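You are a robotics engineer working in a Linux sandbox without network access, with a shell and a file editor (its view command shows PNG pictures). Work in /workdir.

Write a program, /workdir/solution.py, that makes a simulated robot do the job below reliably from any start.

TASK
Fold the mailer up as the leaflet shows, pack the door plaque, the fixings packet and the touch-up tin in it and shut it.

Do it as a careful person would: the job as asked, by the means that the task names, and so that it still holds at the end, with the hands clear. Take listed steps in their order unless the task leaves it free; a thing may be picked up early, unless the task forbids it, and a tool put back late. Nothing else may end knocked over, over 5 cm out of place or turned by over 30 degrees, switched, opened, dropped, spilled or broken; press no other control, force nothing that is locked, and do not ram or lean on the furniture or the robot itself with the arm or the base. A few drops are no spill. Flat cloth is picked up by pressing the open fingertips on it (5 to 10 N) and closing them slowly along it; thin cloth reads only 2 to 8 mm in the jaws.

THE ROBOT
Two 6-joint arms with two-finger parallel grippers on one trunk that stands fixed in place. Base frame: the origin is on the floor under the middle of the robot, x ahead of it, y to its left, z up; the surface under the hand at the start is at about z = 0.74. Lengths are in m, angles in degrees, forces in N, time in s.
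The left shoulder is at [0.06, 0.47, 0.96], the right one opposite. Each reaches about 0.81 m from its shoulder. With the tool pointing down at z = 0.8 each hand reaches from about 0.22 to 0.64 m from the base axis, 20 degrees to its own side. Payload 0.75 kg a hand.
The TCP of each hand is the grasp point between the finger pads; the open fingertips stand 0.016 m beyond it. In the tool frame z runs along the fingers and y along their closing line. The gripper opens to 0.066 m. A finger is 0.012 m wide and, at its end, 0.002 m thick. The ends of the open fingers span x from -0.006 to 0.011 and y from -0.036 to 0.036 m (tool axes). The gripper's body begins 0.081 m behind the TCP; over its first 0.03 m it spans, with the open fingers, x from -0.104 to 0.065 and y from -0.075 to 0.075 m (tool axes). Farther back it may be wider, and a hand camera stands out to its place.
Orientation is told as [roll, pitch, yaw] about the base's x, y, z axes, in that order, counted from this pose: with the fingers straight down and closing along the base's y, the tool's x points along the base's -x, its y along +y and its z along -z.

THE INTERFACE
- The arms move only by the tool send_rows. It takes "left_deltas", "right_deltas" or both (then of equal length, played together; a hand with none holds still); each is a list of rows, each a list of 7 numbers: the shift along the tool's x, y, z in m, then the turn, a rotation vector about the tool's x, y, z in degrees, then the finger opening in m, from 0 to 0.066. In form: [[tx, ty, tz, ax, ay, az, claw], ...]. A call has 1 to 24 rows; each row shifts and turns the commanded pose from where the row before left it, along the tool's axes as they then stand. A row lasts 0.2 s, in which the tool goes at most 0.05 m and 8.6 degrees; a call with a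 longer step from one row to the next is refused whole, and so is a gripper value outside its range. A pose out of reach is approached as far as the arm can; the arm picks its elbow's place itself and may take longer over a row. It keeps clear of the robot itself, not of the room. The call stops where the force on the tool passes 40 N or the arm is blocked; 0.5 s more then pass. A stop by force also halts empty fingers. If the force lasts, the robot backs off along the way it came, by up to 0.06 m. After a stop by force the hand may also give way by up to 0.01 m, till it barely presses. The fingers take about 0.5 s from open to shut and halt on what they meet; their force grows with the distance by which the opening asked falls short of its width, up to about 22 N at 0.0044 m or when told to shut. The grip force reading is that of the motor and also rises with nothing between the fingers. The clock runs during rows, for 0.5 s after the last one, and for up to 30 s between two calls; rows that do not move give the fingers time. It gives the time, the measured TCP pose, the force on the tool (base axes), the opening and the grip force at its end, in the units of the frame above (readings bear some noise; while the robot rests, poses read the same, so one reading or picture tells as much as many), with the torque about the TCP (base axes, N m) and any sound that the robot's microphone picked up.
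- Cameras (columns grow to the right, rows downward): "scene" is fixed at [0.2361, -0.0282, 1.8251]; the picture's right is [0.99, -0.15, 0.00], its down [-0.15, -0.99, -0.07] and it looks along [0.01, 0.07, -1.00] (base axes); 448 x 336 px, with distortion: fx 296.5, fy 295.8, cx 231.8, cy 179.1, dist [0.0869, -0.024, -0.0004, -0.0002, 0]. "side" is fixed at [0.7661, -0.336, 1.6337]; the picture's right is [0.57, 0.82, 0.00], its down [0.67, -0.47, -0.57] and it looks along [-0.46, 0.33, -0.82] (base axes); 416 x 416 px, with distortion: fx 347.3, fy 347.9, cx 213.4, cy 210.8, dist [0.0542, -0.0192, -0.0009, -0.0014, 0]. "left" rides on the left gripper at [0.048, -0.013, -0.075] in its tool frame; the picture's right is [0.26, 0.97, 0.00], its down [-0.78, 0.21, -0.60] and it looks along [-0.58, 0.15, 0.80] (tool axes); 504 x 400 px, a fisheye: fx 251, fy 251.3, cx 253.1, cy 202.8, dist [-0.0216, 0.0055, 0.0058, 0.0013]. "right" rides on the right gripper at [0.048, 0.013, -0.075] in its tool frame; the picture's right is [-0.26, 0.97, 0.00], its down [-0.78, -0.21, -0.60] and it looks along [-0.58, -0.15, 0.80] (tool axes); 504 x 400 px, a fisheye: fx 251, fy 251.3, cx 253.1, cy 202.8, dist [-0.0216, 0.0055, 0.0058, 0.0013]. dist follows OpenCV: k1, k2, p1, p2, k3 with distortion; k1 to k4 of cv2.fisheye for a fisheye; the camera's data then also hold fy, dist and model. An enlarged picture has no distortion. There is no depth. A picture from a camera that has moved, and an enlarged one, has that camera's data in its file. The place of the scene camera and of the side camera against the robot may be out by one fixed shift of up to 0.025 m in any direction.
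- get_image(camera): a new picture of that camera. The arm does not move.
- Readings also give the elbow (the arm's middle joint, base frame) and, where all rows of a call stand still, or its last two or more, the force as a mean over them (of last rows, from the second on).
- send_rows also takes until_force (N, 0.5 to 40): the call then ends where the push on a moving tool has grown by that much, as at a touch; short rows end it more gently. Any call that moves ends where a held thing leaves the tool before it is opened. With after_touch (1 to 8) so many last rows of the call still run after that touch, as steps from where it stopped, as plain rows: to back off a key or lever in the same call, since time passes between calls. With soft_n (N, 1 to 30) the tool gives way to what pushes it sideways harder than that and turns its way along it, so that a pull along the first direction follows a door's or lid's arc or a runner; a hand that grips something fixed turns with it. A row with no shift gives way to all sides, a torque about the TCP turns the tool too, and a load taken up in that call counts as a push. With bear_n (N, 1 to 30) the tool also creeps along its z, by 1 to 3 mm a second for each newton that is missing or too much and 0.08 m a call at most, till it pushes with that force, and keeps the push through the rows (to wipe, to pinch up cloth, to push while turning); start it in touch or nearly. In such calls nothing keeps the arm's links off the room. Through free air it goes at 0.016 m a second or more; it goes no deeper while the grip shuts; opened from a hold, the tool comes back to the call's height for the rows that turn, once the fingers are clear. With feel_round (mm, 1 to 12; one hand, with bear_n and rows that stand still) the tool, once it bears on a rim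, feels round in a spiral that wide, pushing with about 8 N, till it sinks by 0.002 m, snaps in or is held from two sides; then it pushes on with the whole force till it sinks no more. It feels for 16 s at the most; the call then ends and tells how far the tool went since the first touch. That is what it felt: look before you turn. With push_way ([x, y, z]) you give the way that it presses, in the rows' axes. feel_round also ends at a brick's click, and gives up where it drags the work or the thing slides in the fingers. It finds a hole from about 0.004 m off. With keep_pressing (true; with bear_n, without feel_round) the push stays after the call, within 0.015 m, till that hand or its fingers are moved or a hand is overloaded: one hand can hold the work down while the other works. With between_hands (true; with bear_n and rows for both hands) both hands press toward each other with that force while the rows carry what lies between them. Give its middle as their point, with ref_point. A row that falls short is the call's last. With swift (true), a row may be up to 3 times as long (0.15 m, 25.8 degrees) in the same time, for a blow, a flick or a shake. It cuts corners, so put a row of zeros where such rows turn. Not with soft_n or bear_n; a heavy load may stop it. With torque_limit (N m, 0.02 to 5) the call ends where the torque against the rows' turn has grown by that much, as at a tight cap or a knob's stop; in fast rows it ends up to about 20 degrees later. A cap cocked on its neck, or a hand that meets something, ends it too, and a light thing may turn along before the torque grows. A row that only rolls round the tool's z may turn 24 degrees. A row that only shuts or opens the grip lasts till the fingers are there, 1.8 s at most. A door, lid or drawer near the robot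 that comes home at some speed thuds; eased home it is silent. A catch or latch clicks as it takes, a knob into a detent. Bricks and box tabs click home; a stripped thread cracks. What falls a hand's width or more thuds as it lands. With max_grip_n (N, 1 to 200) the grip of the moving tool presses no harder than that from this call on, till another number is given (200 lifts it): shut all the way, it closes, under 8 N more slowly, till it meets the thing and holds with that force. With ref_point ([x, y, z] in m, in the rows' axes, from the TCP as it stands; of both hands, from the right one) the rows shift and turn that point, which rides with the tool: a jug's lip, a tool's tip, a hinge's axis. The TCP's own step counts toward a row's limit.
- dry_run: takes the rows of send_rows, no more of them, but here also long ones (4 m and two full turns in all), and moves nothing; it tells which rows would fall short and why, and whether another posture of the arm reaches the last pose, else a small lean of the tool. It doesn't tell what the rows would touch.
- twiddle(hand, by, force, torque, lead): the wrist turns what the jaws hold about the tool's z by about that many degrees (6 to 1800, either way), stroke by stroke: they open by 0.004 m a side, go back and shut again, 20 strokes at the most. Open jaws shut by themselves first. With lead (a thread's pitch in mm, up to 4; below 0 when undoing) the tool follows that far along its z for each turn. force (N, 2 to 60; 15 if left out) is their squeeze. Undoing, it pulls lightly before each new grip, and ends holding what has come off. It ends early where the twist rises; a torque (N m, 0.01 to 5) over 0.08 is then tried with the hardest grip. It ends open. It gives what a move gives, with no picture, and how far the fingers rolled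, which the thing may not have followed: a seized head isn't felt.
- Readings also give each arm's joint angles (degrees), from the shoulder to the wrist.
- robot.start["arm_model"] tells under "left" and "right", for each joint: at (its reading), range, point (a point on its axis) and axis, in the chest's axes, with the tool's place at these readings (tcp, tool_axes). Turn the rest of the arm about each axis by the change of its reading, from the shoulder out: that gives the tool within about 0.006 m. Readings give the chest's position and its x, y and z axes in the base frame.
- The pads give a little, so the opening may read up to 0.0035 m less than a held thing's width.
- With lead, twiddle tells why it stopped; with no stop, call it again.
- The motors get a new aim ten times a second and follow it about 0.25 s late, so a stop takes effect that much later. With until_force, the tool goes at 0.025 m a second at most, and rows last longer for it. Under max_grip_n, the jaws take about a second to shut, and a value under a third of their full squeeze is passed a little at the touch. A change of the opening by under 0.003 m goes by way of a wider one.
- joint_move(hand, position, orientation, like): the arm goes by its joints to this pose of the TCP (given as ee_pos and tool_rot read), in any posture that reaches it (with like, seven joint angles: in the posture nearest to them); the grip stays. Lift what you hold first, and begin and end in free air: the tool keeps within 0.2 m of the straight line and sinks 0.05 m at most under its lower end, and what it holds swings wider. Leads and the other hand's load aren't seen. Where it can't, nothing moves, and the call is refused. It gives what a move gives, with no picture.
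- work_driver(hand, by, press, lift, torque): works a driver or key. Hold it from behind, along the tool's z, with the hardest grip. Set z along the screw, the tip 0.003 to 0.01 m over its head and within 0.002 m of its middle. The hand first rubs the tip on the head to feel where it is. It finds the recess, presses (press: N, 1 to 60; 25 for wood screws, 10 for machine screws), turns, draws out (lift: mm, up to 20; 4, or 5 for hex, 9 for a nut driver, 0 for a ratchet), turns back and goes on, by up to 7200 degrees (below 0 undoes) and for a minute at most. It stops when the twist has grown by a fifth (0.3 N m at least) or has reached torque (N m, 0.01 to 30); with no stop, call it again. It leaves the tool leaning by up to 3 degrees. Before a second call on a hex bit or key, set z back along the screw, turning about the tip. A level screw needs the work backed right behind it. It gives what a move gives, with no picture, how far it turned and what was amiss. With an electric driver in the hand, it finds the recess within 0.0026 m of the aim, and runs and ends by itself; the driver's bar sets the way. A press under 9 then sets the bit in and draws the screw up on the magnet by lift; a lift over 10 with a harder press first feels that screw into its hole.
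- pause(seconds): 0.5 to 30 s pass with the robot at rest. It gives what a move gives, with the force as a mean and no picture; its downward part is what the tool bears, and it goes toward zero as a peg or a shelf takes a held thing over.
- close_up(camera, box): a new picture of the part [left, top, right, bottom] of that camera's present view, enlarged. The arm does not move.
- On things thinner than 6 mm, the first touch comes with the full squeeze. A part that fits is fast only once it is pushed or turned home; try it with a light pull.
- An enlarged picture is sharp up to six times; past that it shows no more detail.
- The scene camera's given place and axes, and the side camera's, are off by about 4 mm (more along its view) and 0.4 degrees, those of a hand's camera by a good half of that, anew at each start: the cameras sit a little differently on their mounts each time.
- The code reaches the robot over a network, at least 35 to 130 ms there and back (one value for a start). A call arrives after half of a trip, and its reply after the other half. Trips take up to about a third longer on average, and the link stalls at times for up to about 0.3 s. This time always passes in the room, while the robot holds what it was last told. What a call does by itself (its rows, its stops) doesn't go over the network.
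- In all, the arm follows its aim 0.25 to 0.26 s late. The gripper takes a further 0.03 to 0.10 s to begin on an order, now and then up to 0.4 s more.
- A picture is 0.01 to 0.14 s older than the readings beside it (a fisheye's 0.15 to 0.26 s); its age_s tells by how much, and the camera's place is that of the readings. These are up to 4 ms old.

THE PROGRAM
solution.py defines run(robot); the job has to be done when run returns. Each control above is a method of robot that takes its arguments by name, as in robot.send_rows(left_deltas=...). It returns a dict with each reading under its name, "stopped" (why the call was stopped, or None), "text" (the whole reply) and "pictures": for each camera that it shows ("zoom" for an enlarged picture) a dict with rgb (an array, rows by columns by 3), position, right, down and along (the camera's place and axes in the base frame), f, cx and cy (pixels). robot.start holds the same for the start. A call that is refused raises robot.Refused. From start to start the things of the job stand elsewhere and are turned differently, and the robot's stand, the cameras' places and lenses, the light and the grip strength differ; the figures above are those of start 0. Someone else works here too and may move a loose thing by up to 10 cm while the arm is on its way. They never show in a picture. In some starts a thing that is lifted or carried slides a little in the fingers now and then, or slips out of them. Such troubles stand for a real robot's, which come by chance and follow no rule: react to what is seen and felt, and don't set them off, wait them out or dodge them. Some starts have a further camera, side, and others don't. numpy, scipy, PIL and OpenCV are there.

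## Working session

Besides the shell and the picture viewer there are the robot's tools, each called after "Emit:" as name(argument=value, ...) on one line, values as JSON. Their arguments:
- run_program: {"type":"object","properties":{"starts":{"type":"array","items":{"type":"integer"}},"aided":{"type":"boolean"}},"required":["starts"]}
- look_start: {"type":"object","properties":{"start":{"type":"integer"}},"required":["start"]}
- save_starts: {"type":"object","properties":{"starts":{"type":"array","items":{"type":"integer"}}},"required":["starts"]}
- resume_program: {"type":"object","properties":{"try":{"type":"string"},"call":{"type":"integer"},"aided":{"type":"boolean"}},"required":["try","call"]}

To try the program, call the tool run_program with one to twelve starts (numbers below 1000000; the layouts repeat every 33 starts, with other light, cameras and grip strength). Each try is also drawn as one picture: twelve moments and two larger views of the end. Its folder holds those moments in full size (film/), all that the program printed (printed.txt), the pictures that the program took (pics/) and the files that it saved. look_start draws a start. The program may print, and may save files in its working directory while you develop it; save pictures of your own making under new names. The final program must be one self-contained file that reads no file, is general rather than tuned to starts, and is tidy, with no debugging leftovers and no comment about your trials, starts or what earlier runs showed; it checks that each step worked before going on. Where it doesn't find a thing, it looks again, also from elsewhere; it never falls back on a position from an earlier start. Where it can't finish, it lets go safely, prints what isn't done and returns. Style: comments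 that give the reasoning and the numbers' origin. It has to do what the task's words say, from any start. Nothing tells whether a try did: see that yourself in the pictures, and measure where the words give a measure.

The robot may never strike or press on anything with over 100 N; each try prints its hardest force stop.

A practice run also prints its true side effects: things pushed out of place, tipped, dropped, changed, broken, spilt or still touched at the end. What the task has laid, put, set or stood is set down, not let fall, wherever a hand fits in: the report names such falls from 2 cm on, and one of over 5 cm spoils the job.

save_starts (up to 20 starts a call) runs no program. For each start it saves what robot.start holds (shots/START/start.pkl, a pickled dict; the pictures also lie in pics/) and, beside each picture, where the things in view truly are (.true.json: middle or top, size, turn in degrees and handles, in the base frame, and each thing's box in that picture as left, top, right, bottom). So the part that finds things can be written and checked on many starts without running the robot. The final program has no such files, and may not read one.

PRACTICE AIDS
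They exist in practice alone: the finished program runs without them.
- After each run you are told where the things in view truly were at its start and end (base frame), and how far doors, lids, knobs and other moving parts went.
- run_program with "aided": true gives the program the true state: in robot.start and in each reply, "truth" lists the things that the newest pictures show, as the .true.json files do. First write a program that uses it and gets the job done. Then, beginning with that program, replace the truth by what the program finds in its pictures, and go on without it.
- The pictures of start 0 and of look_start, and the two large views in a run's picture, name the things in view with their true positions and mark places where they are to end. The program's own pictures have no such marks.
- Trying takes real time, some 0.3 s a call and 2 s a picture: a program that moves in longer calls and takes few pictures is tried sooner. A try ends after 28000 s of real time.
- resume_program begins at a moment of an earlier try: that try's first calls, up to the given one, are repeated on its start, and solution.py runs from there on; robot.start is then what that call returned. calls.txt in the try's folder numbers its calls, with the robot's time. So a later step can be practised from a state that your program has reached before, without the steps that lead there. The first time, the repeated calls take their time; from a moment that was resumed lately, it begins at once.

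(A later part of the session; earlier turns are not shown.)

```bash
cd /workdir; sed -n 358,400p stages.py; echo ......; sed -n 478,621p stages.py
```

```text
    B.move(**both(lambda h:[A(h,l,94,load=1) for l in np.linspace(l0,20,8)[1:]])); p(20); ex(s,*s.skip,lid=50)
    B.move(**both(lambda h:[A(h,l,94,load=1) for l in np.linspace(20,52,8)[1:]]+[None]*4)); see(s); p(52); shot(s,(0,0,70),110)
    B.move(**both(lambda h:[A(h,52,90,0),A(h,52,90,25),A(h,45,90,60)])); see(s); p('rest'); fix(s); ex(s,wingL=90,wingR=90,lid=45)
def click(s,h):
    B=s.B; p=sp(s,h); P=lambda *a,**k:SP(s,h,*a,fwd=24,**k); mv=lambda W,**k:B.move(**{h:W},**k); y=2
    mv([P(.022,z=32,Y=-10),P(.022,Y=y),P(.014,Y=y),P(0,Y=y),None,None,P(0,10,Y=y)]); see(s); p('pinched'); print(B.arm[h].opening); fix(s)
    for i in range(5):
        mv([P(0,20,Y=y,lean=7),P(0,20,Y=y,lean=-7),None]); p('rocked')
        if 'click' in B.reply['text']: break
    else: raise Trouble('no click')
    mv([P(0,4,Y=y),P(.02,Y=y),None]); see(s); p('open'); fix(s)
    if h=='left':
        mv([SP(s,h,.016),SP(s,h,0),None,None,SP(s,h,0,12)]); p('holds')
        B.move(right=[BH(s,90,2),BH(s,88,g=.016,t=-8),FK(s,86,g=.03,t=-14,alpha=35,off=-2),FK(s,86,160,112,g=.03,t=-14,alpha=35,off=-2)]); ex(s,*s.skip[4:],back=83); see(s); p('let go'); fix(s)
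    else: mv([P(.03,z=100,Y=-30)])
def fr(s): see(s,'scene','side','left','right'); print('front',LAST['front'])
def slide(s,h,to):
    fix(s); b=s.box; y=b.tip(s.B.arm[h])[1] if not getattr(s,'dry',0) else -6; W=[SP(s,h,0,1,Y=y)]; n=int(max(np.linalg.norm(to.o-b.o)/.008,abs(to.yaw-b.yaw)/.04))+1
    for t in np.arange(1,n+1)/n: s.box=Box(*(b.o+(to.o-b.o)*t)[:2],b.yaw+(to.yaw-b.yaw)*t); W.append(SP(s,h,0,0,Y=y))
    s.B.move(**{h:W+[SP(s,h,0,12,Y=y),None]}); see(s); st(s,'slid'); fix(s)
W2=[.385,0,-85]
def slideL(s): slide(s,'left',Box(W2[0],W2[1],np.radians(W2[2])))
def slideL2(s): slide(s,'left',Box(.365,0,np.radians(-90)))
def hookR(s):
    fix(s); y=s.box.tip(s.B.arm['left'])[1] if not getattr(s,'dry',0) else -6; A=lambda deg,d:rolled(s,'left',SP(s,'left',0,d,Y=y),deg)
    hook(s,'right',[A(0,4),A(8,2),A(14,2),None],[A(7,2),A(0,4),A(0,10),None])
def tuck1(s):
    B=s.B; fix(s); p=lambda tag:st(s,tag,('back','lid','tuck'),force=True); l0,b=angs(s)['lid'],angs(s)['back']; A=lambda *a,**k:TF(s,*a,b=b,**k); ex(s,lid=l0,back=b)
    B.travel(right=[A(l0,0,.05,back=90)]); ex(s,'tuck','lid'); B.move(right=[A(l0,0,.05),A(l0,0,.018),A(l0,0,lead=25),None],free=True); p('forked'); ex(s,*s.skip,lid=-38,tuck=100)
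    B.move(right=[A(l0+(-48-l0)*u,105*u,lead=42,load=4*u) for u in np.linspace(.1,1,10)]+[None]*12); see(s); p('bent')
    B.move(right=[A(-35,85,lead=36,load=2),A(-22,65,lead=20),A(-22,60,.03,lead=10)]); see(s); p('eased'); B.move(right=[A(-22,60,.05),A(-22,60,.05,back=80)]); ex(s,lid=-20,tuck=55); see(s); p('rest'); fix(s)
WGA=[25,-5]
def WG(s,h,b,lam,e1,r,e3,g,F=(0,0)):
    sx=SG[h]; O,E2,E3=LID(b,lam); E1=sx*XH; al,o=np.radians(WGA); ax=(E1*np.cos(al)+E2*np.sin(al))*np.cos(o)-E3*np.sin(o)
    return s.box.pose(O+(82+e1)*E1+r*E2+e3*E3,-ax,-sx*E3,g,-sx,F[0]*E1+F[1]*E3)
def wing(s,h,end=156):
    B=s.B; fix(s); n='wing'+h[0].upper(); p=lambda tag:st(s,tag,KW,force=True); mv=lambda W,**k:B.move(**{h:W},**k); l0,b=angs(s)['lid'],angs(s)['back']; r=60; A=lambda *a,d=0,**k:WG(s,h,b,l0+d,*a,**k)
    def C(ph,load=1):
        a=np.radians(ph); f=load*torque(ph,0,.26)/.042*np.interp(ph,[100,130],[1,0]); rho=np.interp(ph,[100,140],[42,30]); e1=rho*np.cos(a)+1.5*np.sin(a); e3=rho*np.sin(a)-1.5*np.cos(a)
        return A(e1,r,e3,np.interp(ph,[100,135],[.058,(e3+2)/1000]),F=(-f*np.sin(a),f*np.cos(a)*.5),d=np.interp(ph,[0,40,100],[2,8,3]))
    B.travel(**{h:[s.box.pose((SG[h]*200,20,150),*ori(55,90-SG[h]*85,90*SG[h]-90 if 0 else 0),.04),A(100,r+10,-18,.04)]}); mv([A(45,r,-18,.04)],free=True); p('behind'); ex(s,n,'lid')
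    mv([C(a) for a in np.linspace(10,120,13)]); p(120)
    mv([C(a) for a in(130,140,150,end)]+[None]*2); p('shut'); B.take(B.robot.pause(seconds=2))
......
def pack(s,name):
    B=s.B; h,w,g,at,_=ITEM[name]; a=B.arm[h]; mv=lambda W,**k:B.move(**{h:W},**k); fix(s); ex(s)
    z,y=(tilt(PKL[0],180),[0,PKS[0],0]) if h=='left' else (tilt(PKL[1],270),[-PKS[1],0,0]) if 'tin' in name else (tilt(20,0),[0,-1,0])
    P=lambda dz,g,dx=0:s.box.pose((at[0]+dx,at[1],at[2]+6+dz),z,y,g); Rp=P(0,0)[1]
    if getattr(s,'dry',0): c,yaw=np.array([.4,-SG[h]*.33,0]),0
    else: t=[truth(B.robot.get_image(camera=c)).get(name) for c in('scene','side')]; t=t[0] or t[1]; c,yaw=np.array(t['centre']),np.radians(t['yaw'])
    d0=yaw+np.pi/2-np.arctan2(Rp[1,1],Rp[0,1]); C=[]
    for d in ([d0+k*np.pi for k in range(2)] if name!='touch-up tin' else [0]):
        R=rot([0,0,d])@Rp; q=a.posture(np.array([*c[:2],TABLE+.006])-R@TIP,R)
        if q is not None and abs(q[5])<2.9: C.append((abs(q[5])+q[1],R))
    R=min(C,key=lambda x:x[0])[1]; G=lambda dz,g:(np.array([*c[:2],TABLE+.006+dz/1000])-R@TIP,R,g)
    B.travel(**{h:[s.box.pose((SG[h]*200,-40,130),z,y,g),G(80,g)]}); mv([G(25,g)],free=True); B.settle(h); mv([G(0,g),None],step=.01); mv([G(0,0),None,None]); print(name,'opening',a.opening,np.degrees(a.q).round())
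    mv([G(30,0)]); print(a.opening,a.force); B.travel(**{h:[P(60 if h=='right' else 80,0,SG[h]*170)]}); mv([P(60 if h=='right' else 80,0)],free=True); B.settle(h); print(a.opening)
    mv([P(8,0),P(0,0),None],step=.012); st(s,'down',()); mv([P(0,w+.007),None,None,P(60 if h=='right' else 75,w+.007),P(80,w+.007,SG[h]*220)],step=.02); see(s); st(s,'packed',('lid',)); fix(s)
    if not getattr(s,'dry',0): t=truth(B.reply).get(name); print(t and (s.box.inv(np.array(t['centre'])).round(),t['yaw']-np.degrees(s.box.yaw)))
def plaque(s): pack(s,'door plaque')
def packet(s): pack(s,'fixings packet')
def tin(s): pack(s,'touch-up tin')
def wing(s,h,end=156):
    B=s.B; fix(s); n='wing'+h[0].upper(); p=lambda tag:st(s,tag,KW,force=True); mv=lambda W,**k:B.move(**{h:W},**k); l0,b=angs(s)['lid'],angs(s)['back']; r=60; A=lambda *a,d=3,**k:WG(s,h,b,l0+d,*a,**k)
    def C(ph,load=1):
        a=np.radians(ph); f=load*torque(ph,0,.26)/.042*np.interp(ph,[100,130],[1,0]); rho=np.interp(ph,[100,140],[42,30]); e1=rho*np.cos(a)+1.5*np.sin(a); e3=rho*np.sin(a)-1.5*np.cos(a)
        return A(e1,r,e3,np.interp(ph,[100,135],[.058,(e3+2)/1000]),F=(-f*np.sin(a),f*np.cos(a)*.5),d=np.interp(ph,[0,40,100],[2,8,3]))
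    B.travel(**{h:[s.box.pose((SG[h]*200,20,150),*ori(55,90-SG[h]*85,0),.04),A(100,r+10,-18,.04,d=0)]}); mv([A(45,r,-18,.04,d=0)],free=True); p('behind'); ex(s,n,'lid')
    mv([C(a) for a in np.linspace(10,120,13)]); p(120)
    mv([C(a) for a in(130,140,150,end)]+[None]*10); p('shut')
    mv([C(a,0) for a in(150,135,120,105,90)]+[A(35,r+10,42,.05),A(90,r+15,25,.05)]); ex(s,**{n:90,'lid':l0+3}); see(s); p('rest'); fix(s)
W3=[.345,0,-55]; CMU=[25,-1]; BSO=[55,138,180]; LPO=[[68,125,180],[40,150,180]]
def LB(s,lam,off=0,F=0,b=83,r=82,X=-5):
    O,E2,E3=LID(b,lam); return s.box.pose(O+r*E2+X*XH-(3+off)*E3,*mix(*LPO,(lam+20)/80),0,0,F*E3)
def forward(s):
    B=s.B; fix(s); p=lambda tag:st(s,tag,KW,force=True); l0,b=angs(s)['lid'],angs(s)['back']; A=lambda *a,**k:LB(s,*a,b=b,**k); P=lambda *a,**k:SP(s,'right',*a,**k)
    B.travel(left=[A(l0,35,X=-130),A(l0,25)]); ex(s,'lid'); B.move(left=[A(l0,6)],free=True); p('behind'); ex(s,*s.skip,lid=15)
    B.move(left=[A(l,F=1) for l in np.linspace(l0,15,8)]); p(15)
    B.move(right=[P(0,0),P(.025),None,P(.025,z=85,Y=-40),s.box.pose((130,-90,130),*ori(30,300,90),.03)]); p('free'); ex(s,*s.skip,'tuck','wingL','wingR',lid=50)
    B.move(left=[A(l,F=2) for l in np.linspace(20,80,13)]+[None]*6); see(s); p(80)
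    B.move(left=[A(l) for l in(70,58,46,34)]+[A(30,15)]); ex(s,lid=33); see(s); p('rest'); fix(s)
def BS(s,off=0,b=83,z=52,F=0,X=-5): return s.box.pose((X,54+z/np.tan(np.radians(b))+4+off,z),*ori(*BSO),0,0,(0,-F,0))
def tuck2(s):
    B=s.B; fix(s); p=lambda tag:st(s,tag,KW+('front',),f=(0,-CMU[1]),force=True); l0,b,t0=[angs(s)[k] for k in('lid','back','tuck')]; A=lambda *a,**k:CG(s,*a,b=b,**k); L=lambda *a,**k:CL(s,*a,b=b,**k)
    away=s.box.pose((-150,130,130),*ori(*BSO))
    B.travel(left=[BS(s,20,z=90)],right=[s.box.pose((100,-90,200),*ori(30,330,90),.054),A(l0,t0,5,25)]); ex(s,'tuck','back'); B.move(right=[None,A(l0,t0,5,6)],left=[BS(s,15),BS(s,1)],free=True); p('ready'); ex(s,*s.skip,'lid')
    T=[(l0,t0,5,.2,0),((l0+45)/2,t0+5,5,.3,0),(45,t0+10,5,.5,0),(50,t0+22,7,1,0),(54,80,10,1,1),(56,90,12,1,3),(58,100,14,1,5),(60,107,16,1,6)]
    B.move(right=[A(l,t,w,load=u) for l,t,w,u,f in T]+[None],left=[BS(s,F=f) for l,t,w,u,f in T]+[None]); see(s); p('bent'); shot(s,(0,0,70),110); ex(s,*s.skip,lid=70)
    B.move(right=[A(l,107,l-44,load=1) for l in(63,66,69,72,75)]+[None]); see(s); p('entered'); shot(s,(0,0,70),110)
    B.move(right=[L(77,25,.062,5),L(82,15,.066,7),L(88,8,.066,9),L(94,2,.066,11),L(99,0,.066,13),None,None],left=[BS(s,F=3),BS(s,F=1),BS(s,2),BS(s,10)]); see(s); p('pressed'); ex(s,*s.skip,lid=95,tuck=90)
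    B.take(B.robot.pause(seconds=3)); B.move(right=[L(97,0,.066),L(97,0,.066,off=20),L(97,0,.066,off=80)],left=[BS(s,22,z=70,X=-40),away]); see(s); p('free')
    B.take(B.robot.pause(seconds=20)); see(s); p('later'); shot(s,(0,0,50),80)
def slideL3(s): slide(s,'left',Box(.345,0,np.radians(-90)))
PKS[:]=[1,-1]
STO=[62,0,180]; LPO=[[82,152,0],[55,160,0]]; CMU=[-22,1]
def ST(s,dz=0,F=0,dx=0,g=.028): return s.box.pose((82+dx,-32,73+dz),*ori(*STO),g,0,(0,0,-F))
def strip(s):
    B=s.B; fix(s); P=lambda *a,**k:SP(s,'right',*a,**k); p=lambda tag:st(s,tag,KW,force=True)
    B.move(right=[P(0,0),P(.025),None,P(.025,z=95,Y=-45)]); B.travel(right=[s.box.pose((190,0,150),*ori(45,330,135),.028),ST(s,35,dx=20)]); see(s); fix(s)
    B.move(right=[ST(s,8)],free=True); B.settle('right'); B.move(right=[ST(s,0),ST(s,0,19),None],step=.004); see(s); p('pressed'); fix(s)
def LB(s,lam,off=0,F=0,b=83,r=80,X=-60):
    O,E2,E3=LID(b,lam); return s.box.pose(O+r*E2+X*XH-(3+off)*E3,*mix(*LPO,(lam+20)/80),0,0,F*E3)
def forward(s):
    B=s.B; fix(s); p=lambda tag:st(s,tag,KW,force=True); l0,b=angs(s)['lid'],angs(s)['back']; A=lambda *a,**k:LB(s,*a,b=b,**k)
    B.travel(left=[A(l0,25,X=-140)]); ex(s,'lid','wingL','topR','innerR','outerR','earFR'); B.move(left=[A(l0,12)],free=True); p('behind'); ex(s,*s.skip,lid=15)
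    B.move(left=[A(l,F=1.5) for l in np.linspace(l0,25,9)]); p(25); ex(s,*s.skip,lid=70)
    B.move(left=[A(l,F=2.5) for l in np.linspace(30,72,8)]+[None]*6); see(s); p(72)
    B.move(left=[A(l) for l in(60,48,36,24)]+[A(22,15),A(22,20,X=-140)]); ex(s,*s.skip,lid=27); see(s); p('rest'); fix(s)
def tuck2(s):
    B=s.B; fix(s); p=lambda tag:st(s,tag,KW+('front',),f=(-CMU[1],0),force=True); l0,b,t0=[angs(s)[k] for k in('lid','back','tuck')]; A=lambda *a,**k:CG(s,*a,b=b,**k); L=lambda *a,**k:CL(s,*a,b=b,**k)
    B.travel(left=[s.box.pose((-130,0,205),*ori(40,190,70),.054),A(l0,t0,5,22)]); ex(s,'tuck','topR','innerR','outerR','earFR'); B.move(left=[A(l0,t0,5,6)],free=True); p('ready'); ex(s,*s.skip,'lid')
    T=[(l0,t0,5,.2),((l0+45)/2,t0+5,5,.3),(45,t0+10,5,.5),(50,t0+22,7,1),(54,80,10,1),(56,90,12,1),(58,100,14,1),(60,107,16,1)]
    B.move(left=[A(l,t,w,load=u) for l,t,w,u in T]+[None]); see(s); p('bent'); shot(s,(0,0,70),110); ex(s,*s.skip,lid=70)
    B.move(left=[A(l,107,l-44,load=1) for l in(63,66,69,72,75)]+[None]); see(s); p('entered'); shot(s,(0,0,70),110)
    B.move(left=[L(77,25,.062,5),L(80,18,.066,7)]); p('on lid'); B.move(right=[ST(s,0),ST(s,6),ST(s,15,dx=60)])
    B.move(left=[L(88,8,.066,9),L(94,2,.066,11),L(99,0,.066,13),None,None]); see(s); p('pressed'); ex(s,*s.skip,lid=95,tuck=90)
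    B.take(B.robot.pause(seconds=3)); B.move(left=[L(97,0,.066),L(97,0,.066,off=20),L(97,0,.066,off=80)]); see(s); p('free')
    B.take(B.robot.pause(seconds=20)); see(s); p('later'); shot(s,(0,0,50),80)
def wingR(s): wing(s,'right',166)
def wingL(s): wing(s,'left',166)
def ST(s,dz=0,F=0,dx=0,g=.028): return s.box.pose((89+dx,-32,72+dz),*ori(*STO),g,0,(-.15*F,0,-F))
CX=[20]; BSO=[55,24,0]
def CG(s,lam,tau,pitch,off=0,a=40,b=83,load=0,g=.054):
    """near finger on the tuck"""
    O,E2,E3=LID(b,lam); _,T2,T3=LID(b,lam+tau); Q=RX(pitch)@rot([0,np.radians(CMU[0]),0])
    return s.box.pose(O+CX[0]*XH+104.7*E2+a*T2-(2+off)*T3,-Q[:,2],CMU[1]*Q[:,1],g,-CMU[1],load*T3*torque(tau,100,.42)/a*1000)
def CL(s,lam,pitch,g,F=0,b=83,off=0):
    O,E2,E3=LID(b,lam); Q=RX(pitch)@rot([0,np.radians(CMU[0]),0])
    return s.box.pose(O+CX[0]*XH+66*E2-(2+off)*E3,-Q[:,2],CMU[1]*Q[:,1],g,CMU[1],F*E3)
def BS(s,off=0,b=84,z=56,F=0,X=28): return s.box.pose((X,54+z/np.tan(np.radians(b))+6+off,z),*ori(*BSO),0,0,(0,-F,0))
def tuck2(s):
    B=s.B; fix(s); p=lambda tag:st(s,tag,KW+('front',),f=(-CMU[1],0),force=True); l0,b,t0=[angs(s)[k] for k in('lid','back','tuck')]; A=lambda *a,**k:CG(s,*a,b=b,**k); L=lambda *a,**k:CL(s,*a,b=b,**k)
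    away=s.box.pose((160,100,110),*ori(*BSO)); B.move(right=[ST(s,0,dx=-7),ST(s,8),ST(s,20,dx=60)])
    B.travel(left=[s.box.pose((-130,0,205),*ori(40,190,70),.054),A(l0,t0,5,22)],right=[away,BS(s,22,X=60)]); see(s); fix(s); ex(s,'tuck','back'); B.move(left=[None,A(l0,t0,5,6)],right=[BS(s,15),BS(s,1)],free=True); p('ready'); ex(s,*s.skip,'lid')
    B.move(left=[A(l0,t0,5,load=.2),A((l0+45)/2,t0+5,5,load=.3),A(45,t0+10,5,load=.5),None]); see(s); p('45'); ex(s,*s.skip,lid=50)
    T=[(50,t0+22,7,1,0),(54,80,10,1,1),(56,90,12,1,3),(58,100,14,1,5),(60,107,16,1,6)]
    B.move(left=[A(l,t,w,load=u) for l,t,w,u,f in T]+[None],right=[BS(s,F=f) for l,t,w,u,f in T]+[None]); see(s); p('bent'); shot(s,(0,0,70),110); ex(s,*s.skip,lid=70)
def tuck3(s):
    B=s.B; p=lambda tag:st(s,tag,KW+('front',),f=(-CMU[1],0),force=True); b=84; A=lambda *a,**k:CG(s,*a,b=b,**k); L=lambda *a,**k:CL(s,*a,b=b,**k); away=s.box.pose((160,100,110),*ori(*BSO))
    B.move(left=[A(l,107,l-44,load=1) for l in(63,66,69,72,75)]+[None]); see(s); p('entered'); shot(s,(0,0,70),110)
    B.move(left=[L(77,25,.062,5),L(82,15,.066,7),L(88,8,.066,9),L(94,2,.066,11),L(99,0,.066,13),None,None],right=[BS(s,F=3),BS(s,F=1),BS(s,2),BS(s,10)]); see(s); p('pressed'); ex(s,*s.skip,lid=95,tuck=90)
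    B.take(B.robot.pause(seconds=3)); B.move(left=[L(97,0,.066),L(97,0,.066,off=20),L(97,0,.066,off=80)],right=[BS(s,22,X=60),away]); see(s); p('free')
    B.take(B.robot.pause(seconds=20)); see(s); p('later'); shot(s,(0,0,50),80)
CMU[0]=-30
def follow(s,h,W,F=None,gain=.35,rep=None,**others):
    """pass the waypoints one by one, and add to the push what the hand stayed behind"""
    B=s.B; a=B.arm[h]; F=a.push.copy() if F is None else F
    for i,w in enumerate(W):
        F=F-B.error(h)*1000*gain; F*=min(1,20/np.linalg.norm(F))
        B.move(**{h:[(*w[:3],F),None]})
        if rep: rep(i)
    return F
def CS(s,lam,tau,a,b=84,wide=0,up=0):
    O,E2,E3=LID(b,lam); _,T2,T3=LID(b,lam+tau); n=O+104.7*E2+a*T2-2*T3; f=O+(104.7-a)*E2-2*E3; d=unit(f-n); Q=RX(np.degrees(np.arctan2(d[2],d[1])))@rot([0,np.radians(CMU[0]),0])
    return s.box.pose(f+CX[0]*XH,-Q[:,2],CMU[1]*Q[:,1],np.linalg.norm(f-n)/1000+wide,CMU[1])
def tuck3(s):
    B=s.B; fix(s); p=lambda tag:st(s,tag,KW+('front',),f=(-CMU[1],0),force=True); b=84; L=lambda *a,**k:CL(s,*a,b=b,**k); away=s.box.pose((160,100,110),*ori(*BSO))
    def rep(i): see(s,'side'); p(str(i)+ints(s.box.R.T@B.error('left')*1000)+ints(s.box.R.T@B.arm['left'].push))
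    F=follow(s,'left',[CS(s,l,105,a) for l,a in((60,38),(62,37),(65,35),(68,32),(71,29),(74,26),(77,23),(79,21))],rep=rep); shot(s,(0,0,70),110)
    O,E2,E3=LID(b,79); q=CS(s,79,105,21,wide=.02); B.move(left=[(*q[:3],4*s.box.R@E3),None]); rep('opened')
    def L(lam,pitch,g,F=0,off=0):
        O,E2,E3=LID(b,lam); Q=RX(pitch)@rot([0,np.radians(CMU[0]),0]); return s.box.pose(O+CX[0]*XH+84*E2-(2+off)*E3,-Q[:,2],CMU[1]*Q[:,1],g,CMU[1],F*E3)
    B.move(left=[L(80,15,.06,5),L(82,0,.066,6),L(88,-10,.066,8),L(94,-15,.066,11),L(99,-15,.066,13),None,None],right=[BS(s,F=3),BS(s,F=1),BS(s,2),BS(s,10)]); see(s); p('pressed'); ex(s,*s.skip,lid=95,tuck=90); shot(s,(0,0,70),110)
    B.take(B.robot.pause(seconds=3)); B.move(left=[L(97,-15,.066),L(97,-15,.066,off=20),L(97,-15,.066,off=80)],right=[BS(s,22,X=60),away]); see(s); p('free')
    B.take(B.robot.pause(seconds=20)); see(s); p('later'); shot(s,(0,0,50),80)
def NF(s,lam,tau,pitch,g,mu=-30,off=0,a=47,b=83.5,F=(0,0,0),at=None):
    """near finger on the tuck"""
    O,E2,E3=LID(b,lam); _,T2,T3=LID(b,lam+tau); Q=RX(pitch)@rot([0,np.radians(mu),0]); z=-Q[:,2]
    p=O+104.7*E2+a*T2-(2+off)*T3 if at is None else np.array([0,*at]); low=np.sign(mu)*Q[:,0]*4.7
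    return s.box.pose(p+CX[0]*XH-low*(low@T3>0),z,Q[:,1],g,-1,F)
def need(lam,tau,a=47,b=83.5):
    O,E2,E3=LID(b,lam); _,T2,T3=LID(b,lam+tau); arm=lambda v:[-v[2]/1000,v[1]/1000]
    F=np.linalg.solve([arm(a*T2),arm(104.7*E2+a*T2)],[min(torque(tau,0,.42),.42*np.radians(tau-45)),torque(lam,0,.44)]); return np.array([0,*F])
def tuck2(s):
    B=s.B; fix(s); p=lambda tag:st(s,tag+ints(s.box.R.T@B.error('left')*1000),KW+('front',),f=(-1,0),force=True); l0,b,t0=[angs(s)[k] for k in('lid','back','tuck')]
    A=lambda l,t,w,g,mu=-30,u=1,d=0,**k:NF(s,l,t,w,g,mu,F=u*need(l,t)+d,**k)
    away=s.box.pose((160,100,110),*ori(*BSO)); B.move(right=[ST(s,0,dx=-7),ST(s,8),ST(s,20,dx=60)])
    B.travel(left=[s.box.pose((-130,0,205),*ori(45,190,70),.02),A(l0,t0,0,.02,-42,0,off=20)],right=[away,BS(s,22,X=60)]); see(s); fix(s); ex(s,'tuck','back'); B.move(left=[None,A(l0,t0,0,.02,-42,0,off=5)],right=[BS(s,15),BS(s,0)],free=True); B.settle('left','right'); p('ready'); ex(s,*s.skip,'lid')
    B.move(left=[A(l0,t0+3,0,.02,-42,.5),A(l0+8,t0+10,3,.03,-40),A(35,60,8,.05,-36),A(45,68,14,.066,-32),None]); see(s,'side'); p('45'); ex(s,*s.skip,lid=50); d=np.zeros(3)
    for W in([(49,76,18),(52,84,22)],[(55,91,25),(58,97,28)],[(62,99,30),(65,99,31)],[(68,99,32),(71,98,33)]):
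        B.move(left=[A(*w,.066,u=.8,d=d) for w in W]+[None]); see(s,'side'); p(str(W[-1])); d=d-.4*s.box.R.T@B.error('left')*1000
    shot(s,(0,0,70),110); ex(s,*s.skip,lid=75); s.F=.8*need(71,98)+d
def tuck3(s):
    B=s.B; p=lambda tag:st(s,tag,KW+('front',),f=(-1,0),force=True); away=s.box.pose((160,100,110),*ori(*BSO)); A=lambda w,at,F:NF(s,71,98,w,.066,at=at,F=F)
    B.move(left=[A(26,(-51,67),s.F),A(20,(-51,68),s.F*.7+[0,0,-3]),A(13,(-53,71),[0,1,-7]),None]); see(s,'side'); p('on lid')
    B.move(left=[A(5,(-56,74),[0,0,-9]),A(-3,(-60,77),[0,0,-11]),A(-12,(-64,80),[0,0,-14]),None,None],right=[BS(s,2),BS(s,10)]); see(s); p('pressed'); ex(s,*s.skip,lid=95,tuck=90); shot(s,(0,0,70),110)
    B.take(B.robot.pause(seconds=3)); B.move(left=[A(-12,(-64,82),[0,0,0]),A(-12,(-64,100),[0,0,0]),A(-12,(-64,160),[0,0,0])],right=[BS(s,22,X=60),away]); see(s); p('free')
    B.take(B.robot.pause(seconds=30)); see(s); p('later'); shot(s,(0,0,50),80)
```

```bash
cd /workdir; cat vis.py vis2.py dry.py
```

```text
import numpy as np, cv2
from scipy.spatial.transform import Rotation as Rot
from lib0 import project
def rot(v): return cv2.Rodrigues(np.asarray(v,float))[0]
T=1.5
def _panels():
    P={}
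    def sym(h): return h+[(-x,y) for x,y in h[::-1]]
    notch=[(11*np.cos(a),-118.7+11*np.sin(a)) for a in np.radians([90,67,45,22,0])]
    # name: parent, pivot, axis, outline
    P['floor']=(None,None,None,sym([(93.3,-54),(93.3,54)]))
    P['front']=('floor',(0,-54),(-1,0),sym(notch[1:]+[(89.9,-118.7),(89.9,-54)]))
    P['back']=('floor',(0,54),(1,0),sym([(89.9,54),(89.9,118.9)]))
    P['lid']=('back',(0,118.9),(1,0),sym([(82,118.9),(82,223.6)]))
    P['tuck']=('lid',(0,223.6),(1,0),sym([(77,223.6)]+[(55+22*np.cos(a),260+22*np.sin(a)) for a in np.radians([0,22,45,67,90])]))
    ear=[(89.9,57.2),(135.5,57.2),(139,61),(139,100.4),(114.5,114.7),(89.9,116)]
    for s,n in((1,'R'),(-1,'L')):
        def add(name,parent,x,poly): P[name+n]=(parent,(s*x,0),(0,-s),[(s*a,b) for a,b in poly])
        add('outer','floor',93.3,[(93.3,-54),(98,-55),(158.3,-55),(158.3,55),(98,55),(93.3,54)])
        add('top','outer'+n,158.3,[(158.3,-50.5),(165.2,-50.5),(165.2,50.5),(158.3,50.5)])
        h=[(165.2,-50),(226.8,-48),(226.8,-39),(230.2,-36.5),(230.2,-20),(226.8,-17.5)]
        add('inner','top'+n,165.2,h+[(a,-b) for a,b in h[::-1]])
        add('earB','back',89.9,ear); add('earF','front',89.9,[(a,-b) for a,b in ear])
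        add('wing','lid',82,[(82,122),(90,122.3),(96.5,124.8),(109.3,132.6),(118.6,141),(128.3,152.5),(137.3,165.4),(137.3,196.5),(82,217)])
    out={}
    for k,(pa,pv,ax,poly) in P.items():
        poly=np.array(poly,float)
        if cv2.contourArea(poly.astype(np.float32),True)<0: poly=poly[::-1]
        out[k]=dict(parent=pa,poly=poly,pivot=None if pv is None else np.array([*pv,0.]),axis=None if ax is None else np.array([*ax,0.]))
    return out
PANELS=_panels()
def _samples(step=5):
    for k,p in PANELS.items():
        pts=[];tan=[];free=[]
        for a,b in zip(p['poly'],np.roll(p['poly'],-1,0)):
            L=np.linalg.norm(b-a); t=(b-a)/L; n=np.array([t[1],-t[0]]); m=max(1,int(L/step))
            if L<4: continue
            for i in range(m):
                q=a+t*L*(i+.5)/m
                pts.append([*q,0]); tan.append([*t,0])
                free.append(not any(cv2.pointPolygonTest(o['poly'].astype(np.float32),tuple(map(float,q+.6*n)),False)>0 for j,o in PANELS.items() if j!=k))
        if k=='floor':
            for sx in(1,-1):
                for sy in(1,-1):
                    for d in(-7.5,-2.5,2.5,7.5):
                        for e in(1,-1): pts.append([sx*86.4+e*2.5,sy*28.2+d,0]); tan.append([0,-e,0]); free.append(True)
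                    for e in(1,-1): pts.append([sx*86.4,sy*28.2+e*11.4,0]); tan.append([e,0,0]); free.append(True)
        p['pts'],p['tan'],p['free']=np.array(pts),np.array(tan),np.array(free)
_samples()
def fold(ang):
    """4x4 placement of each panel in the box frame (mm) for hinge angles in degrees"""
    F={}
    for k,p in PANELS.items():
        M=np.eye(4)
        if p['parent']:
            R=rot(p['axis']*np.radians(ang.get(k,0))); M[:3,:3]=R; M[:3,3]=p['pivot']-R@p['pivot']; M=F[p['parent']]@M
        F[k]=M
    return F
FLAT=np.vstack([p['pts'][p['free']] for p in PANELS.values()])+[0,0,T]
FLATN=np.cross(np.vstack([p['tan'][p['free']] for p in PANELS.values()]),[0,0,1])
def sample(img,uv):
    uv=np.asarray(uv,np.float32); sh=uv.shape[:-1]; uv=uv.reshape(-1,2); n=len(uv)
    pad=(-n)%1000; uv=np.vstack([uv,np.zeros((pad,2),np.float32)]).reshape(-1,1000,2)
    return cv2.remap(img,uv,None,cv2.INTER_LINEAR,borderMode=cv2.BORDER_CONSTANT,borderValue=float('nan')).reshape(-1)[:n].reshape(sh)
def classes(rgb):
    """+1 card, -1 coloured background, 0 dark"""
    f=cv2.GaussianBlur(rgb.astype(np.float32),(0,0),1)+4; lo=f.min(2); 
    top=np.percentile(lo,97); white=np.median(f[lo>.85*top],0)
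    g=f/white; sat=1-g.min(2)/g.max(2)
    S=np.zeros(lo.shape,np.float32); S[(sat>.25)&(g.max(2)>.2)]=-1; S[(sat<.18)&(g.min(2)>.55)]=1
    return S,g
def moved(c,w,t,about):
    R=rot(w); d=dict(c)
    for k in('right','down','along'): d[k]=R@c[k]
    d['position']=about+R@(c['position']-about)+t
    return d
def fit_cam(c,o,Rb,about,coarse=True):
    """true camera pose from the flat blank; turn about `about` and shift"""
    S,g=classes(c['rgb']); W=lambda P:o+P@Rb.T/1000
    x=np.zeros(6)
    if coarse:
        Sb=cv2.GaussianBlur(S,(0,0),2); Pi,Po=W(FLAT[::3]-6*FLATN[::3]),W(FLAT[::3]+6*FLATN[::3]); PP=np.vstack([Pi,Po]); sg=np.r_[np.ones(len(Pi)),-np.ones(len(Po))]
        G=np.radians(np.arange(-8,8.1,2)); best=-1e9
        for w in np.stack(np.meshgrid(G,G,G),-1).reshape(-1,3):
            s=np.nansum(sample(Sb,project(moved(c,w,0,about),PP))*sg)
            if s>best: best,x[:3]=s,w
    I=np.ascontiguousarray(cv2.GaussianBlur(g.min(2),(0,0),.7)).astype(np.float32)
    P=W(FLAT); N=FLATN@Rb.T; sig=np.array([.1,.1,.1,.02,.02,.02])
    for r in(16,12,8,6,4,3,3):
        cc=moved(c,x[:3],x[3:],about); uv=project(cc,P); t=project(cc,P+np.cross([0,0,1],N)*.001)-uv
        n=np.stack([t[:,1],-t[:,0]],1); n/=np.linalg.norm(n,axis=1,keepdims=True); n*=np.sign(np.sum(n*(project(cc,P+N*.001)-uv),1))[:,None]
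        d=np.arange(-r-2,r+2.1,.5); pr=sample(I,uv[:,None]+d[None,:,None]*n[:,None])
        gr=(pr[:,:-4]-pr[:,4:])*(pr[:,:-4]>.55); gr=np.nan_to_num(gr); dd=d[2:-2]
        j=np.argmax(gr*np.exp(-.5*(dd/r)**2)*(np.abs(dd)<=r),1); j=np.clip(j,1,len(dd)-2); i=np.arange(len(j))
        a,b_,e=gr[i,j-1],gr[i,j],gr[i,j+1]; off=dd[j]+.5*np.clip(.5*(a-e)/np.minimum(a-2*b_+e,-1e-6),-1,1)
        ok=(b_>.15)&np.isfinite(pr).all(1)&((P-cc['position'])@cc['along']>0)
        if ok.sum()<12: return None
        tg=uv+off[:,None]*n
        for it in range(4):
            f=lambda x:np.sum((project(moved(c,x[:3],x[3:],about),P[ok])-tg[ok])*n[ok],1)
            r0=f(x); J=np.stack([(f(x+1e-5*e)-r0)/1e-5 for e in np.eye(6)],1); w=1/(1+(r0/max(.6,r/6))**2)**2
            H=J.T@(J*w[:,None])+np.diag(1/sig**2); x=x-np.linalg.solve(H,J.T@(w*r0)+x/sig**2)
    return dict(x=x,n=int((np.abs(r0)<1).sum()),rms=float(np.sqrt(np.sum(w*r0**2)/w.sum())),cov=np.linalg.inv(H),cam=moved(c,x[:3],x[3:],about),res=r0,ok=ok)
def draw(c,o,Rb,ang={},sc=1,col=(255,0,0)):
    im=cv2.resize(c['rgb'],None,fx=sc,fy=sc,interpolation=cv2.INTER_CUBIC); F=fold(ang)
    for k,p in PANELS.items():
        P=(p['pts']+[0,0,T])@F[k][:3,:3].T+F[k][:3,3]
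        for u in (project(c,o+P@Rb.T/1000)+.5)*sc-.5:
            if np.all(np.abs(u)<5000): cv2.circle(im,tuple(np.round(u).astype(int).tolist()),1,col,-1)
    return im
from core import *
from vis import PANELS, fold, FLAT, FLATN, sample, classes, T, draw

def finger_edges(gap):
    P, along = [], []
    for s in (1, -1):
        a, b = np.array([7.74, 0, 16.3]), np.array([-1.69, 0, 16.3])
        for p, q, ts in ((a, b, np.linspace(.2, .8, 6)), (b, np.array([-17.95, 4.27, -30]), np.linspace(.06, .8, 10)),
                         (np.array([14.47, 14.4, -15]), a + [0, 2.14, 0], np.linspace(.2, .92, 10))):
            P += [((p + (q - p) * t) / 1000 + [0, gap / 2, 0]) * [1, s, 1] for t in ts]
            along += [unit(q - p) * [s, 1, s]] * len(ts)
    return np.array(P), np.array(along)

def gauss_newton(f, x, prior, scale, rounds=3):
    for _ in range(rounds):
        r = f(x)
        J = np.stack([(f(x + 1e-5 * e) - r) / 1e-5 for e in np.eye(len(x))], 1)
        w = 1 / (1 + (r / scale) ** 2) ** 2
        H = J.T @ (J * w[:, None])
        x = x - np.linalg.solve(H + np.diag(prior ** -2.), J.T @ (w * r) + x / prior ** 2)
    return x, r, H

def fit_mount(c, gap):
    I = cv2.GaussianBlur(np.minimum(c["rgb"][..., 0], 150).astype(np.float32), (0, 0), .6)
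    P, along = finger_edges(gap)
    x = np.zeros(6)
    for r in (20, 12, 8, 5, 3, 2, 2):
        cc = nudged(c, x, c["position"])
        uv = project(cc, P)
        t = project(cc, P + along * 1e-4) - uv
        n = t[:, ::-1] * [-1, 1] / np.linalg.norm(t, axis=1, keepdims=True)
        d = np.arange(-r - 1.5, r + 1.6, .25)
        prof = sample(I, uv[:, None] + d[:, None] * n[:, None])
        rise = prof[:, 12:] - prof[:, :-12]
        target, ok = uv + d[6:-6][rise.argmax(1)][:, None] * n, rise.max(1) > 15
        x, res, H = gauss_newton(lambda x: np.sum((project(nudged(c, x, c["position"]), P) - target) * n, 1)[ok],
                                 x, 3 * Arm.PRIOR[11:], max(.5, r / 5))
    return x, H, np.sum(np.abs(res) < .7) / len(P)

def cam_axes(c):
    return np.stack([c["right"], c["down"], c["along"]], 1)

def sqrt_info(H, floor):
    C = np.linalg.inv(H + np.eye(len(H))) + np.diag(floor ** 2)
    return np.linalg.cholesky(np.linalg.inv(C)).T

def fit_arm(arm, views, mount, box_o, box_R):
    """views: (q, camera in tool axes, fitted camera in the world, point it was fitted about, information)"""
    def residuals(th):
        out = [th / Arm.PRIOR, mount[1] @ (th[11:] - mount[0])]
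        for q, c_tool, seen, about, W in views:
            c = arm.camera(c_tool, q, th)
            Q = cam_axes(seen) @ cam_axes(c).T
            r = W @ np.r_[rotvec(Q), seen["position"] - about - Q @ (c["position"] - about)]
            out.append(r / (1 + r @ r / 25) ** .4)
        return np.concatenate(out)
    s = least_squares(residuals, arm.th, x_scale=Arm.PRIOR)
    return s.x, np.linalg.norm(s.fun[23:].reshape(-1, 6), axis=1)
"""dry run of stages: clearances along every move"""
import sys; sys.path.insert(0,'/workdir')
import chk, har, stages, inspect
from chk import *
def run(names,box,ang,start=None,thr=5,pic=None):
    s=har.S(); s.box=box; s.ang=dict(ang); s.skip=(); B=s.B=Body(type('R',(),dict(start=START,pause=lambda *a,**k:None,get_image=lambda *a,**k:None))())
    B.take=lambda r:r; B.reply={"text":"click"}; B.settle=lambda *a,**k:True; s.dry=True
    for h,pose in (start(s) if start else {}).items():
        a=B.arm[h]; a.goal_q=a.q=solve(h,*pose[:2]); a.grip=pose[2]
    def send(plan,**o):
        worst={}; n=len(next(iter(plan.values())))
        for i in range(n):
            P={}; M={}
            for h in plan: B.arm[h].side=np.clip(B.arm[h].side+(plan[h][i][0]-B.arm[h].goal_q)/np.radians(.3),-1,1)
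            for h in plan: B.arm[h].goal_q,B.arm[h].grip,B.arm[h].push=plan[h][i]; B.arm[h].q=plan[h][i][0]
            for h,a in B.arm.items():
                pose=(*a.goal,a.grip)
                if h in plan:
                    m,P[h]=margins(s.box,h,pose,[s.ang],skip=('floor',)+tuple(k for k in s.skip if h=='right' or k not in('back','lid','earBR','wingR') or len(s.skip)<4)); d=np.degrees(a.goal_q); m.pop('ftable')
                    m.update(shoulder=(66-d[1])*2,elbow=d[2]-35,wrist=min(abs(d[4])-8,120-d[4])*2,roll=172-abs(d[5]))
                    J=a.fk(a.goal_q)[2]; Fr=np.linalg.solve(J@J.T+1e-4*np.eye(6),J@(-a.side*[.5,3.4,3.7,.3,.3,.05]))[3:]-a.push; m['force']=35-np.linalg.norm(Fr)
                    M.update({h[0].upper()+k:v for k,v in m.items()})
                else: P[h]=pts(s.box,h,pose)
            M['hands']=cKDTree(P['left']).query(P['right'])[0].min()-8
            for k,v in M.items():
                if v<worst.get(k,(thr,))[0]: worst[k]=(v,i)
        f=[x for x in inspect.stack() if x.filename.endswith('stages.py') and x.function!='<lambda>'][0]
        if worst: print(f'{f.function}:{f.lineno} n={n}',' '.join(f'{k}={v:.0f}@{i}' for k,(v,i) in sorted(worst.items(),key=lambda kv:kv[1])))
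        s.P=P; return True
    B.send=send
    for k in('st','see','shot','fix'): setattr(stages,k,lambda *a,**k:None)
    stages.angs=lambda s:s.ang
    sc=[]; stages.snap=lambda s:sc.append((s.P,dict(s.ang)))
    for n in names.split(','): getattr(stages,n)(s)
    if sc: picture(sc[:3],sc=.7)
    return s
```

```bash
cd /workdir; grep -n "def LID\|def TF\|^TFA\|^XH\|^KW\|^ITEM\|^PKL\|^PKS\|def unholdL\|def hold(\|def holdR" stages.py; sed -n 462,477p stages.py; grep -n -A4 "def TF" stages.py | tail -6;  grep -n -A3 "def LID" stages.py | tail -4; cat chk.py | head -90
```

```text
155:def holdR(s):
272:XH=np.array([1.,0,0])
273:def LID(b,lam):
275:TFA=[5,-1]
276:def TF(s,lam,tau,g=0,lead=0,back=0,b=83,load=0):
285:def unholdL(s):
293:KW=('back','lid','tuck','wingL','wingR')
329:TFA=[85,-1]
330:def TF(s,lam,tau,g=.02,lead=0,back=0,b=83,load=0):
346:def hold(s,h,Y=-6):
351:def holdR(s): hold(s,'right')
352:def unholdL(s): unhold(s,'left')
476:ITEM={'door plaque':('left',.055,.066,(0,-1,3.5),90),'fixings packet':('right',.04,.062,(-27,-3,19.5),0),'touch-up tin':('right',.046,.066,(36,0,19.5),0)}
477:PKL=[12,10]; PKS=[1,1]
527:PKS[:]=[1,-1]
    else: B.take(B.robot.pause(seconds=2))
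    mv([C(a,0,d) for a in(150,135,120,105,90)]+[A(35,r+10,42,.05,d=d),A(90,r+15,25,.05,d=d)]); ex(s,**{n:90,'lid':l0+d}); see(s); p('rest'); fix(s)
def BS(s,off=0,b=83,z=52,F=0,X=5): return s.box.pose((X,54+z/np.tan(np.radians(b))+4+off,z),*ori(*BSO),0,0,(0,-F,0))
def tuck2(s):
    B=s.B; fix(s); p=lambda tag:st(s,tag,KW+('front',),f=(-CMU[1],0),force=True); l0,b,t0=[angs(s)[k] for k in('lid','back','tuck')]; A=lambda *a,**k:CG(s,*a,b=b,**k); L=lambda *a,**k:CL(s,*a,b=b,**k)
    away=s.box.pose((150,130,130),*ori(*BSO))
    B.travel(right=[away,BS(s,22,z=70,X=40)],left=[s.box.pose((-150,-20,220),*ori(35,200,60),.054),A(l0,t0,5,30)]); ex(s,'tuck','back'); B.move(left=[None,A(l0,t0,5,6)],right=[BS(s,15),BS(s,1)],free=True); p('ready'); ex(s,*s.skip,'lid')
    T=[(l0,t0,5,.2,0),((l0+45)/2,t0+5,5,.3,0),(45,t0+10,5,.5,0),(50,t0+22,7,1,0),(54,80,10,1,1),(56,90,12,1,3),(58,100,14,1,5),(60,107,16,1,6)]
    B.move(left=[A(l,t,w,load=u) for l,t,w,u,f in T]+[None],right=[BS(s,F=f) for l,t,w,u,f in T]+[None]); see(s); p('bent'); shot(s,(0,0,70),110); ex(s,*s.skip,lid=70)
    B.move(left=[A(l,107,l-44,load=1) for l in(63,66,69,72,75)]+[None]); see(s); p('entered'); shot(s,(0,0,70),110)
    B.move(left=[L(77,25,.062,5),L(82,15,.066,7),L(88,8,.066,9),L(94,2,.066,11),L(99,0,.066,13),None,None],right=[BS(s,F=3),BS(s,F=1),BS(s,2),BS(s,10)]); see(s); p('pressed'); ex(s,*s.skip,lid=95,tuck=90)
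    B.take(B.robot.pause(seconds=3)); B.move(left=[L(97,0,.066),L(97,0,.066,off=20),L(97,0,.066,off=80)],right=[BS(s,22,z=70,X=40),away]); see(s); p('free')
    B.take(B.robot.pause(seconds=20)); see(s); p('later'); shot(s,(0,0,50),80)
W3[:]=[.33,0,-120];CMU[:]=[-30,1];BSO[2]=180
ITEM={'door plaque':('left',.055,.066,(0,-1,3.5),90),'fixings packet':('right',.04,.062,(-27,-3,19.5),0),'touch-up tin':('right',.046,.066,(36,0,19.5),0)}
PKL=[12,10]; PKS=[1,1]
--
330:def TF(s,lam,tau,g=.02,lead=0,back=0,b=83,load=0):
331-    """fork on the tuck's right edge"""
332-    O,E2,E3=LID(b,lam); _,T2,T3=LID(b,lam+tau); _,H2,H3=LID(b,lam+tau+lead); a=np.radians(TFA[0]); ax=np.cos(a)*np.array([0,0,1.])+np.sin(a)*XH
333-    return s.box.pose(O+104.7*E2+24*T2+58*XH+back*ax,-ax,TFA[1]*H3,g,0,-load*E3)
334-def tuck1(s):
273:def LID(b,lam):
274-    a=np.radians([b,b+lam]); return np.array([0,54+65*np.cos(a[0]),1.5+65*np.sin(a[0])]),np.array([0,np.cos(a[1]),np.sin(a[1])]),np.array([0,-np.sin(a[1]),np.cos(a[1])])
275-TFA=[5,-1]
276-def TF(s,lam,tau,g=0,lead=0,back=0,b=83,load=0):
"""offline reach / clearance checks"""
import os; os.environ['OPENBLAS_NUM_THREADS']='1'
from dev import *
from scipy.spatial import cKDTree
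def boxpts(x,y,z,d=5):
    g=[np.linspace(a,b,max(2,int((b-a)/d)+1)) for a,b in(x,y,z)]
    P=np.stack(np.meshgrid(*g),-1).reshape(-1,3)
    on=np.any([(P[:,i]==g[i][0])|(P[:,i]==g[i][-1]) for i in range(3)],0); return P[on]
def finger():
    P=[]
    for h in np.r_[0:30:2,30:85:4]:
        w=np.interp(h,[0,46,60,85],[4.7,19.5,27,27]); cx=np.interp(h,[0,46],[3,1.5])
        yi=np.interp(h,[0,60,85],[0,6,6]); yo=np.interp(h,[0,47,55,85],[2.1,24,25.5,25.5]); wo=np.interp(h,[0,31,60,85],[4.7,12,20,20])
        for t in np.linspace(-1,1,7): P+=[[cx+t*w,yi,16.3-h],[cx+t*wo,yo,16.3-h]]
        for s in(1,-1):
            for t in(.33,.66): P.append([cx+s*(w+(wo-w)*t),yi+(yo-yi)*t,16.3-h])
    return np.array(P)
FING=finger()
def BODY(h):
    s=-1 if h=='left' else 1
    return np.vstack([boxpts((-20,20),(-73,73),(-105,-72),7),boxpts((42,65),(s*13-14,s*13+14),(-95,-64),7),boxpts((20,55),(-10,10),(-120,-95),9),
      boxpts((-104,-55),(-23,23),(-135,-84),8),boxpts((-60,-20),(-20,20),(-150,-110),9),boxpts((-30,30),(-38,38),(-200,-105),10)])
BODYS={h:BODY(h) for h in HANDS}
def handpts(h,p,R,g):
    F=FING+[0,g*500,0]; return p+np.vstack([F,F*[1,-1,1],BODYS[h]])@R.T/1000
TIPMASK=np.r_[FING[:,2]>12,FING[:,2]>12,np.zeros(len(BODYS['left']),bool)]
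DM={}
for k,p in PANELS.items():
    lo=p['poly'].min(0)-40; n=((p['poly'].max(0)+40-lo)*2).astype(int); im=np.full(n[::-1],255,np.uint8); cv2.fillPoly(im,[np.round((p['poly']-lo)*2).astype(np.int32)],0)
    DM[k]=(lo,n-1,cv2.distanceTransform(im,cv2.DIST_L2,5)/2)
FC={}
def paneldist(P,ang):
    """P in box frame mm -> {panel: clearance of each point}"""
    out={}; key=tuple(sorted(ang.items()))
    if key not in FC: FC[key]=fold(ang)
    if ang.get('nose'): P=(P-[0,-54,1.5])@rot([np.radians(ang['nose']),0,0])+[0,-54,1.5]
    if ang.get('pitch'): P=(P-[0,54,1.5])@rot([-np.radians(ang['pitch']),0,0])+[0,54,1.5]
    for k,M in FC[key].items():
        Q=(P-([0,0,1.5]+M[:3,3]))@M[:3,:3]; lo,n,D=DM[k]; i=np.clip((Q[:,:2]-lo)*2+.5,0,n).astype(int)
        out[k]=np.hypot(D[i[:,1],i[:,0]],np.maximum(np.abs(Q[:,2])-1.5,0))
    return out
START=pickle.load(open('/workdir/shots/27/start.pkl','rb'))
ARMS={h:Arm(h,START) for h in HANDS}
def check(box,ang,tag='',near=8,q0=None,**poses):
    s=f'{tag:10s}'; P={}
    for h,(p,R,g,*_) in poses.items():
        a=ARMS[h]; q=a.q
        p0,R0,_=a.fk(q); dr=rotvec(R0.T@R)
        for t in np.linspace(0,1,8)[1:]:
            if q is not None: q=a.ik(p0+(p-p0)*t,R0@rot(dr*t),q)
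        s+=f' {h[0].upper()}:'+('NOIK' if q is None else str(np.degrees(q).round().astype(int).tolist()).replace(' ','')+('LIM' if np.any(q<a.limits[:,0]+.05)|np.any(q>a.limits[:,1]-.05) else ''))
        W=handpts(h,p,R,g); P[h]=(W-box.o)@box.R*1000
        s+=f' lowbody{P[h][2*len(FING):,2].min():.0f}'
        for k,d in paneldist(P[h],ang).items():
            m=d[~TIPMASK].min()
            if m<near and not (k=='floor' and m>3): s+=f' {k}={m:.0f}'
    if len(P)==2: s+=f' | hands {cKDTree(P["left"]).query(P["right"])[0].min():.0f}'
    print(s); return P
def picture(scenes,out='/workdir/view/a.png',sc=.9):
    rows=[]
    for P,ang in scenes:
        ims=[]
        for u,v,o in(((1,0,0),(0,1,0),(270,290)),((1,0,0),(0,0,1),(270,400)),((0,1,0),(0,0,1),(240,400))):
            im=np.full((int(440*sc),int(540*sc),3),255,np.uint8); pr=lambda Q:(np.stack([Q@u+o[0],o[1]-Q@v],1)*sc).astype(int)
            for h,c in(('left',(200,120,0)),('right',(0,120,230))):
                for x,y in pr(P[h]) if h in P else []: cv2.circle(im,(int(x),int(y)),1,c,-1)
            for k,M in fold(ang).items():
                Q=np.c_[PANELS[k]['poly'],np.zeros(len(PANELS[k]['poly']))]@M[:3,:3].T+M[:3,3]+[0,0,1.5]; cv2.polylines(im,[pr(Q).astype(np.int32)],True,(0,0,0),1,cv2.LINE_AA)
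            ims.append(im)
        rows.append(np.hstack(ims))
    cv2.imwrite(out,np.vstack(rows))
def ori(lean,az,roll):
    """tool z, y: leaning toward az; roll=0: fingers close along the level line across the lean, camera up; 90: closing in the lean's plane"""
    z=tilt(lean,az); a=np.radians(az); y0=np.array([np.sin(a),-np.cos(a),0]); return z,rot(z*np.radians(roll))@y0
def solve(h,p,R):
    a=ARMS[h]; best=None
    for q0 in (a.q,a.q+[0,.3,0,.8,-.5,0],a.q+[0,.3,0,-.8,-.5,0]):
        q=a.ik(p,R,q0)
        if q is None: continue
        q=(q+np.pi)%(2*np.pi)-np.pi
        if q[4]<0: q=q+[0,0,0,np.pi,-2*q[4],np.pi]; q=(q+np.pi)%(2*np.pi)-np.pi
        return q
HGT=np.r_[16.3-FING[:,2],16.3-FING[:,2]]
def margins(box,h,pose,angs,others=(),skip=()):
    p,R,g=pose[:3]; W=handpts(h,p,R,g); P=(W-box.o)@box.R*1000; n=2*len(FING); m={}
    m['table']=P[n:,2].min()-6; m['ftable']=((P[:n,2]-min(P[:n][HGT<3,2].min(),3))/np.maximum(HGT,1))[HGT>10].min()*100
    m['stand']=np.maximum(W[:,0]-.21,W[:,2]-.85).min()*1000
    far=np.r_[HGT>14,np.ones(len(P)-n,bool)]; w=np.r_[np.clip(50/np.maximum(HGT,1),1,3),np.ones(len(P)-n)]
    for ang in angs:
        for k,d in paneldist(P[far],ang).items():
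```

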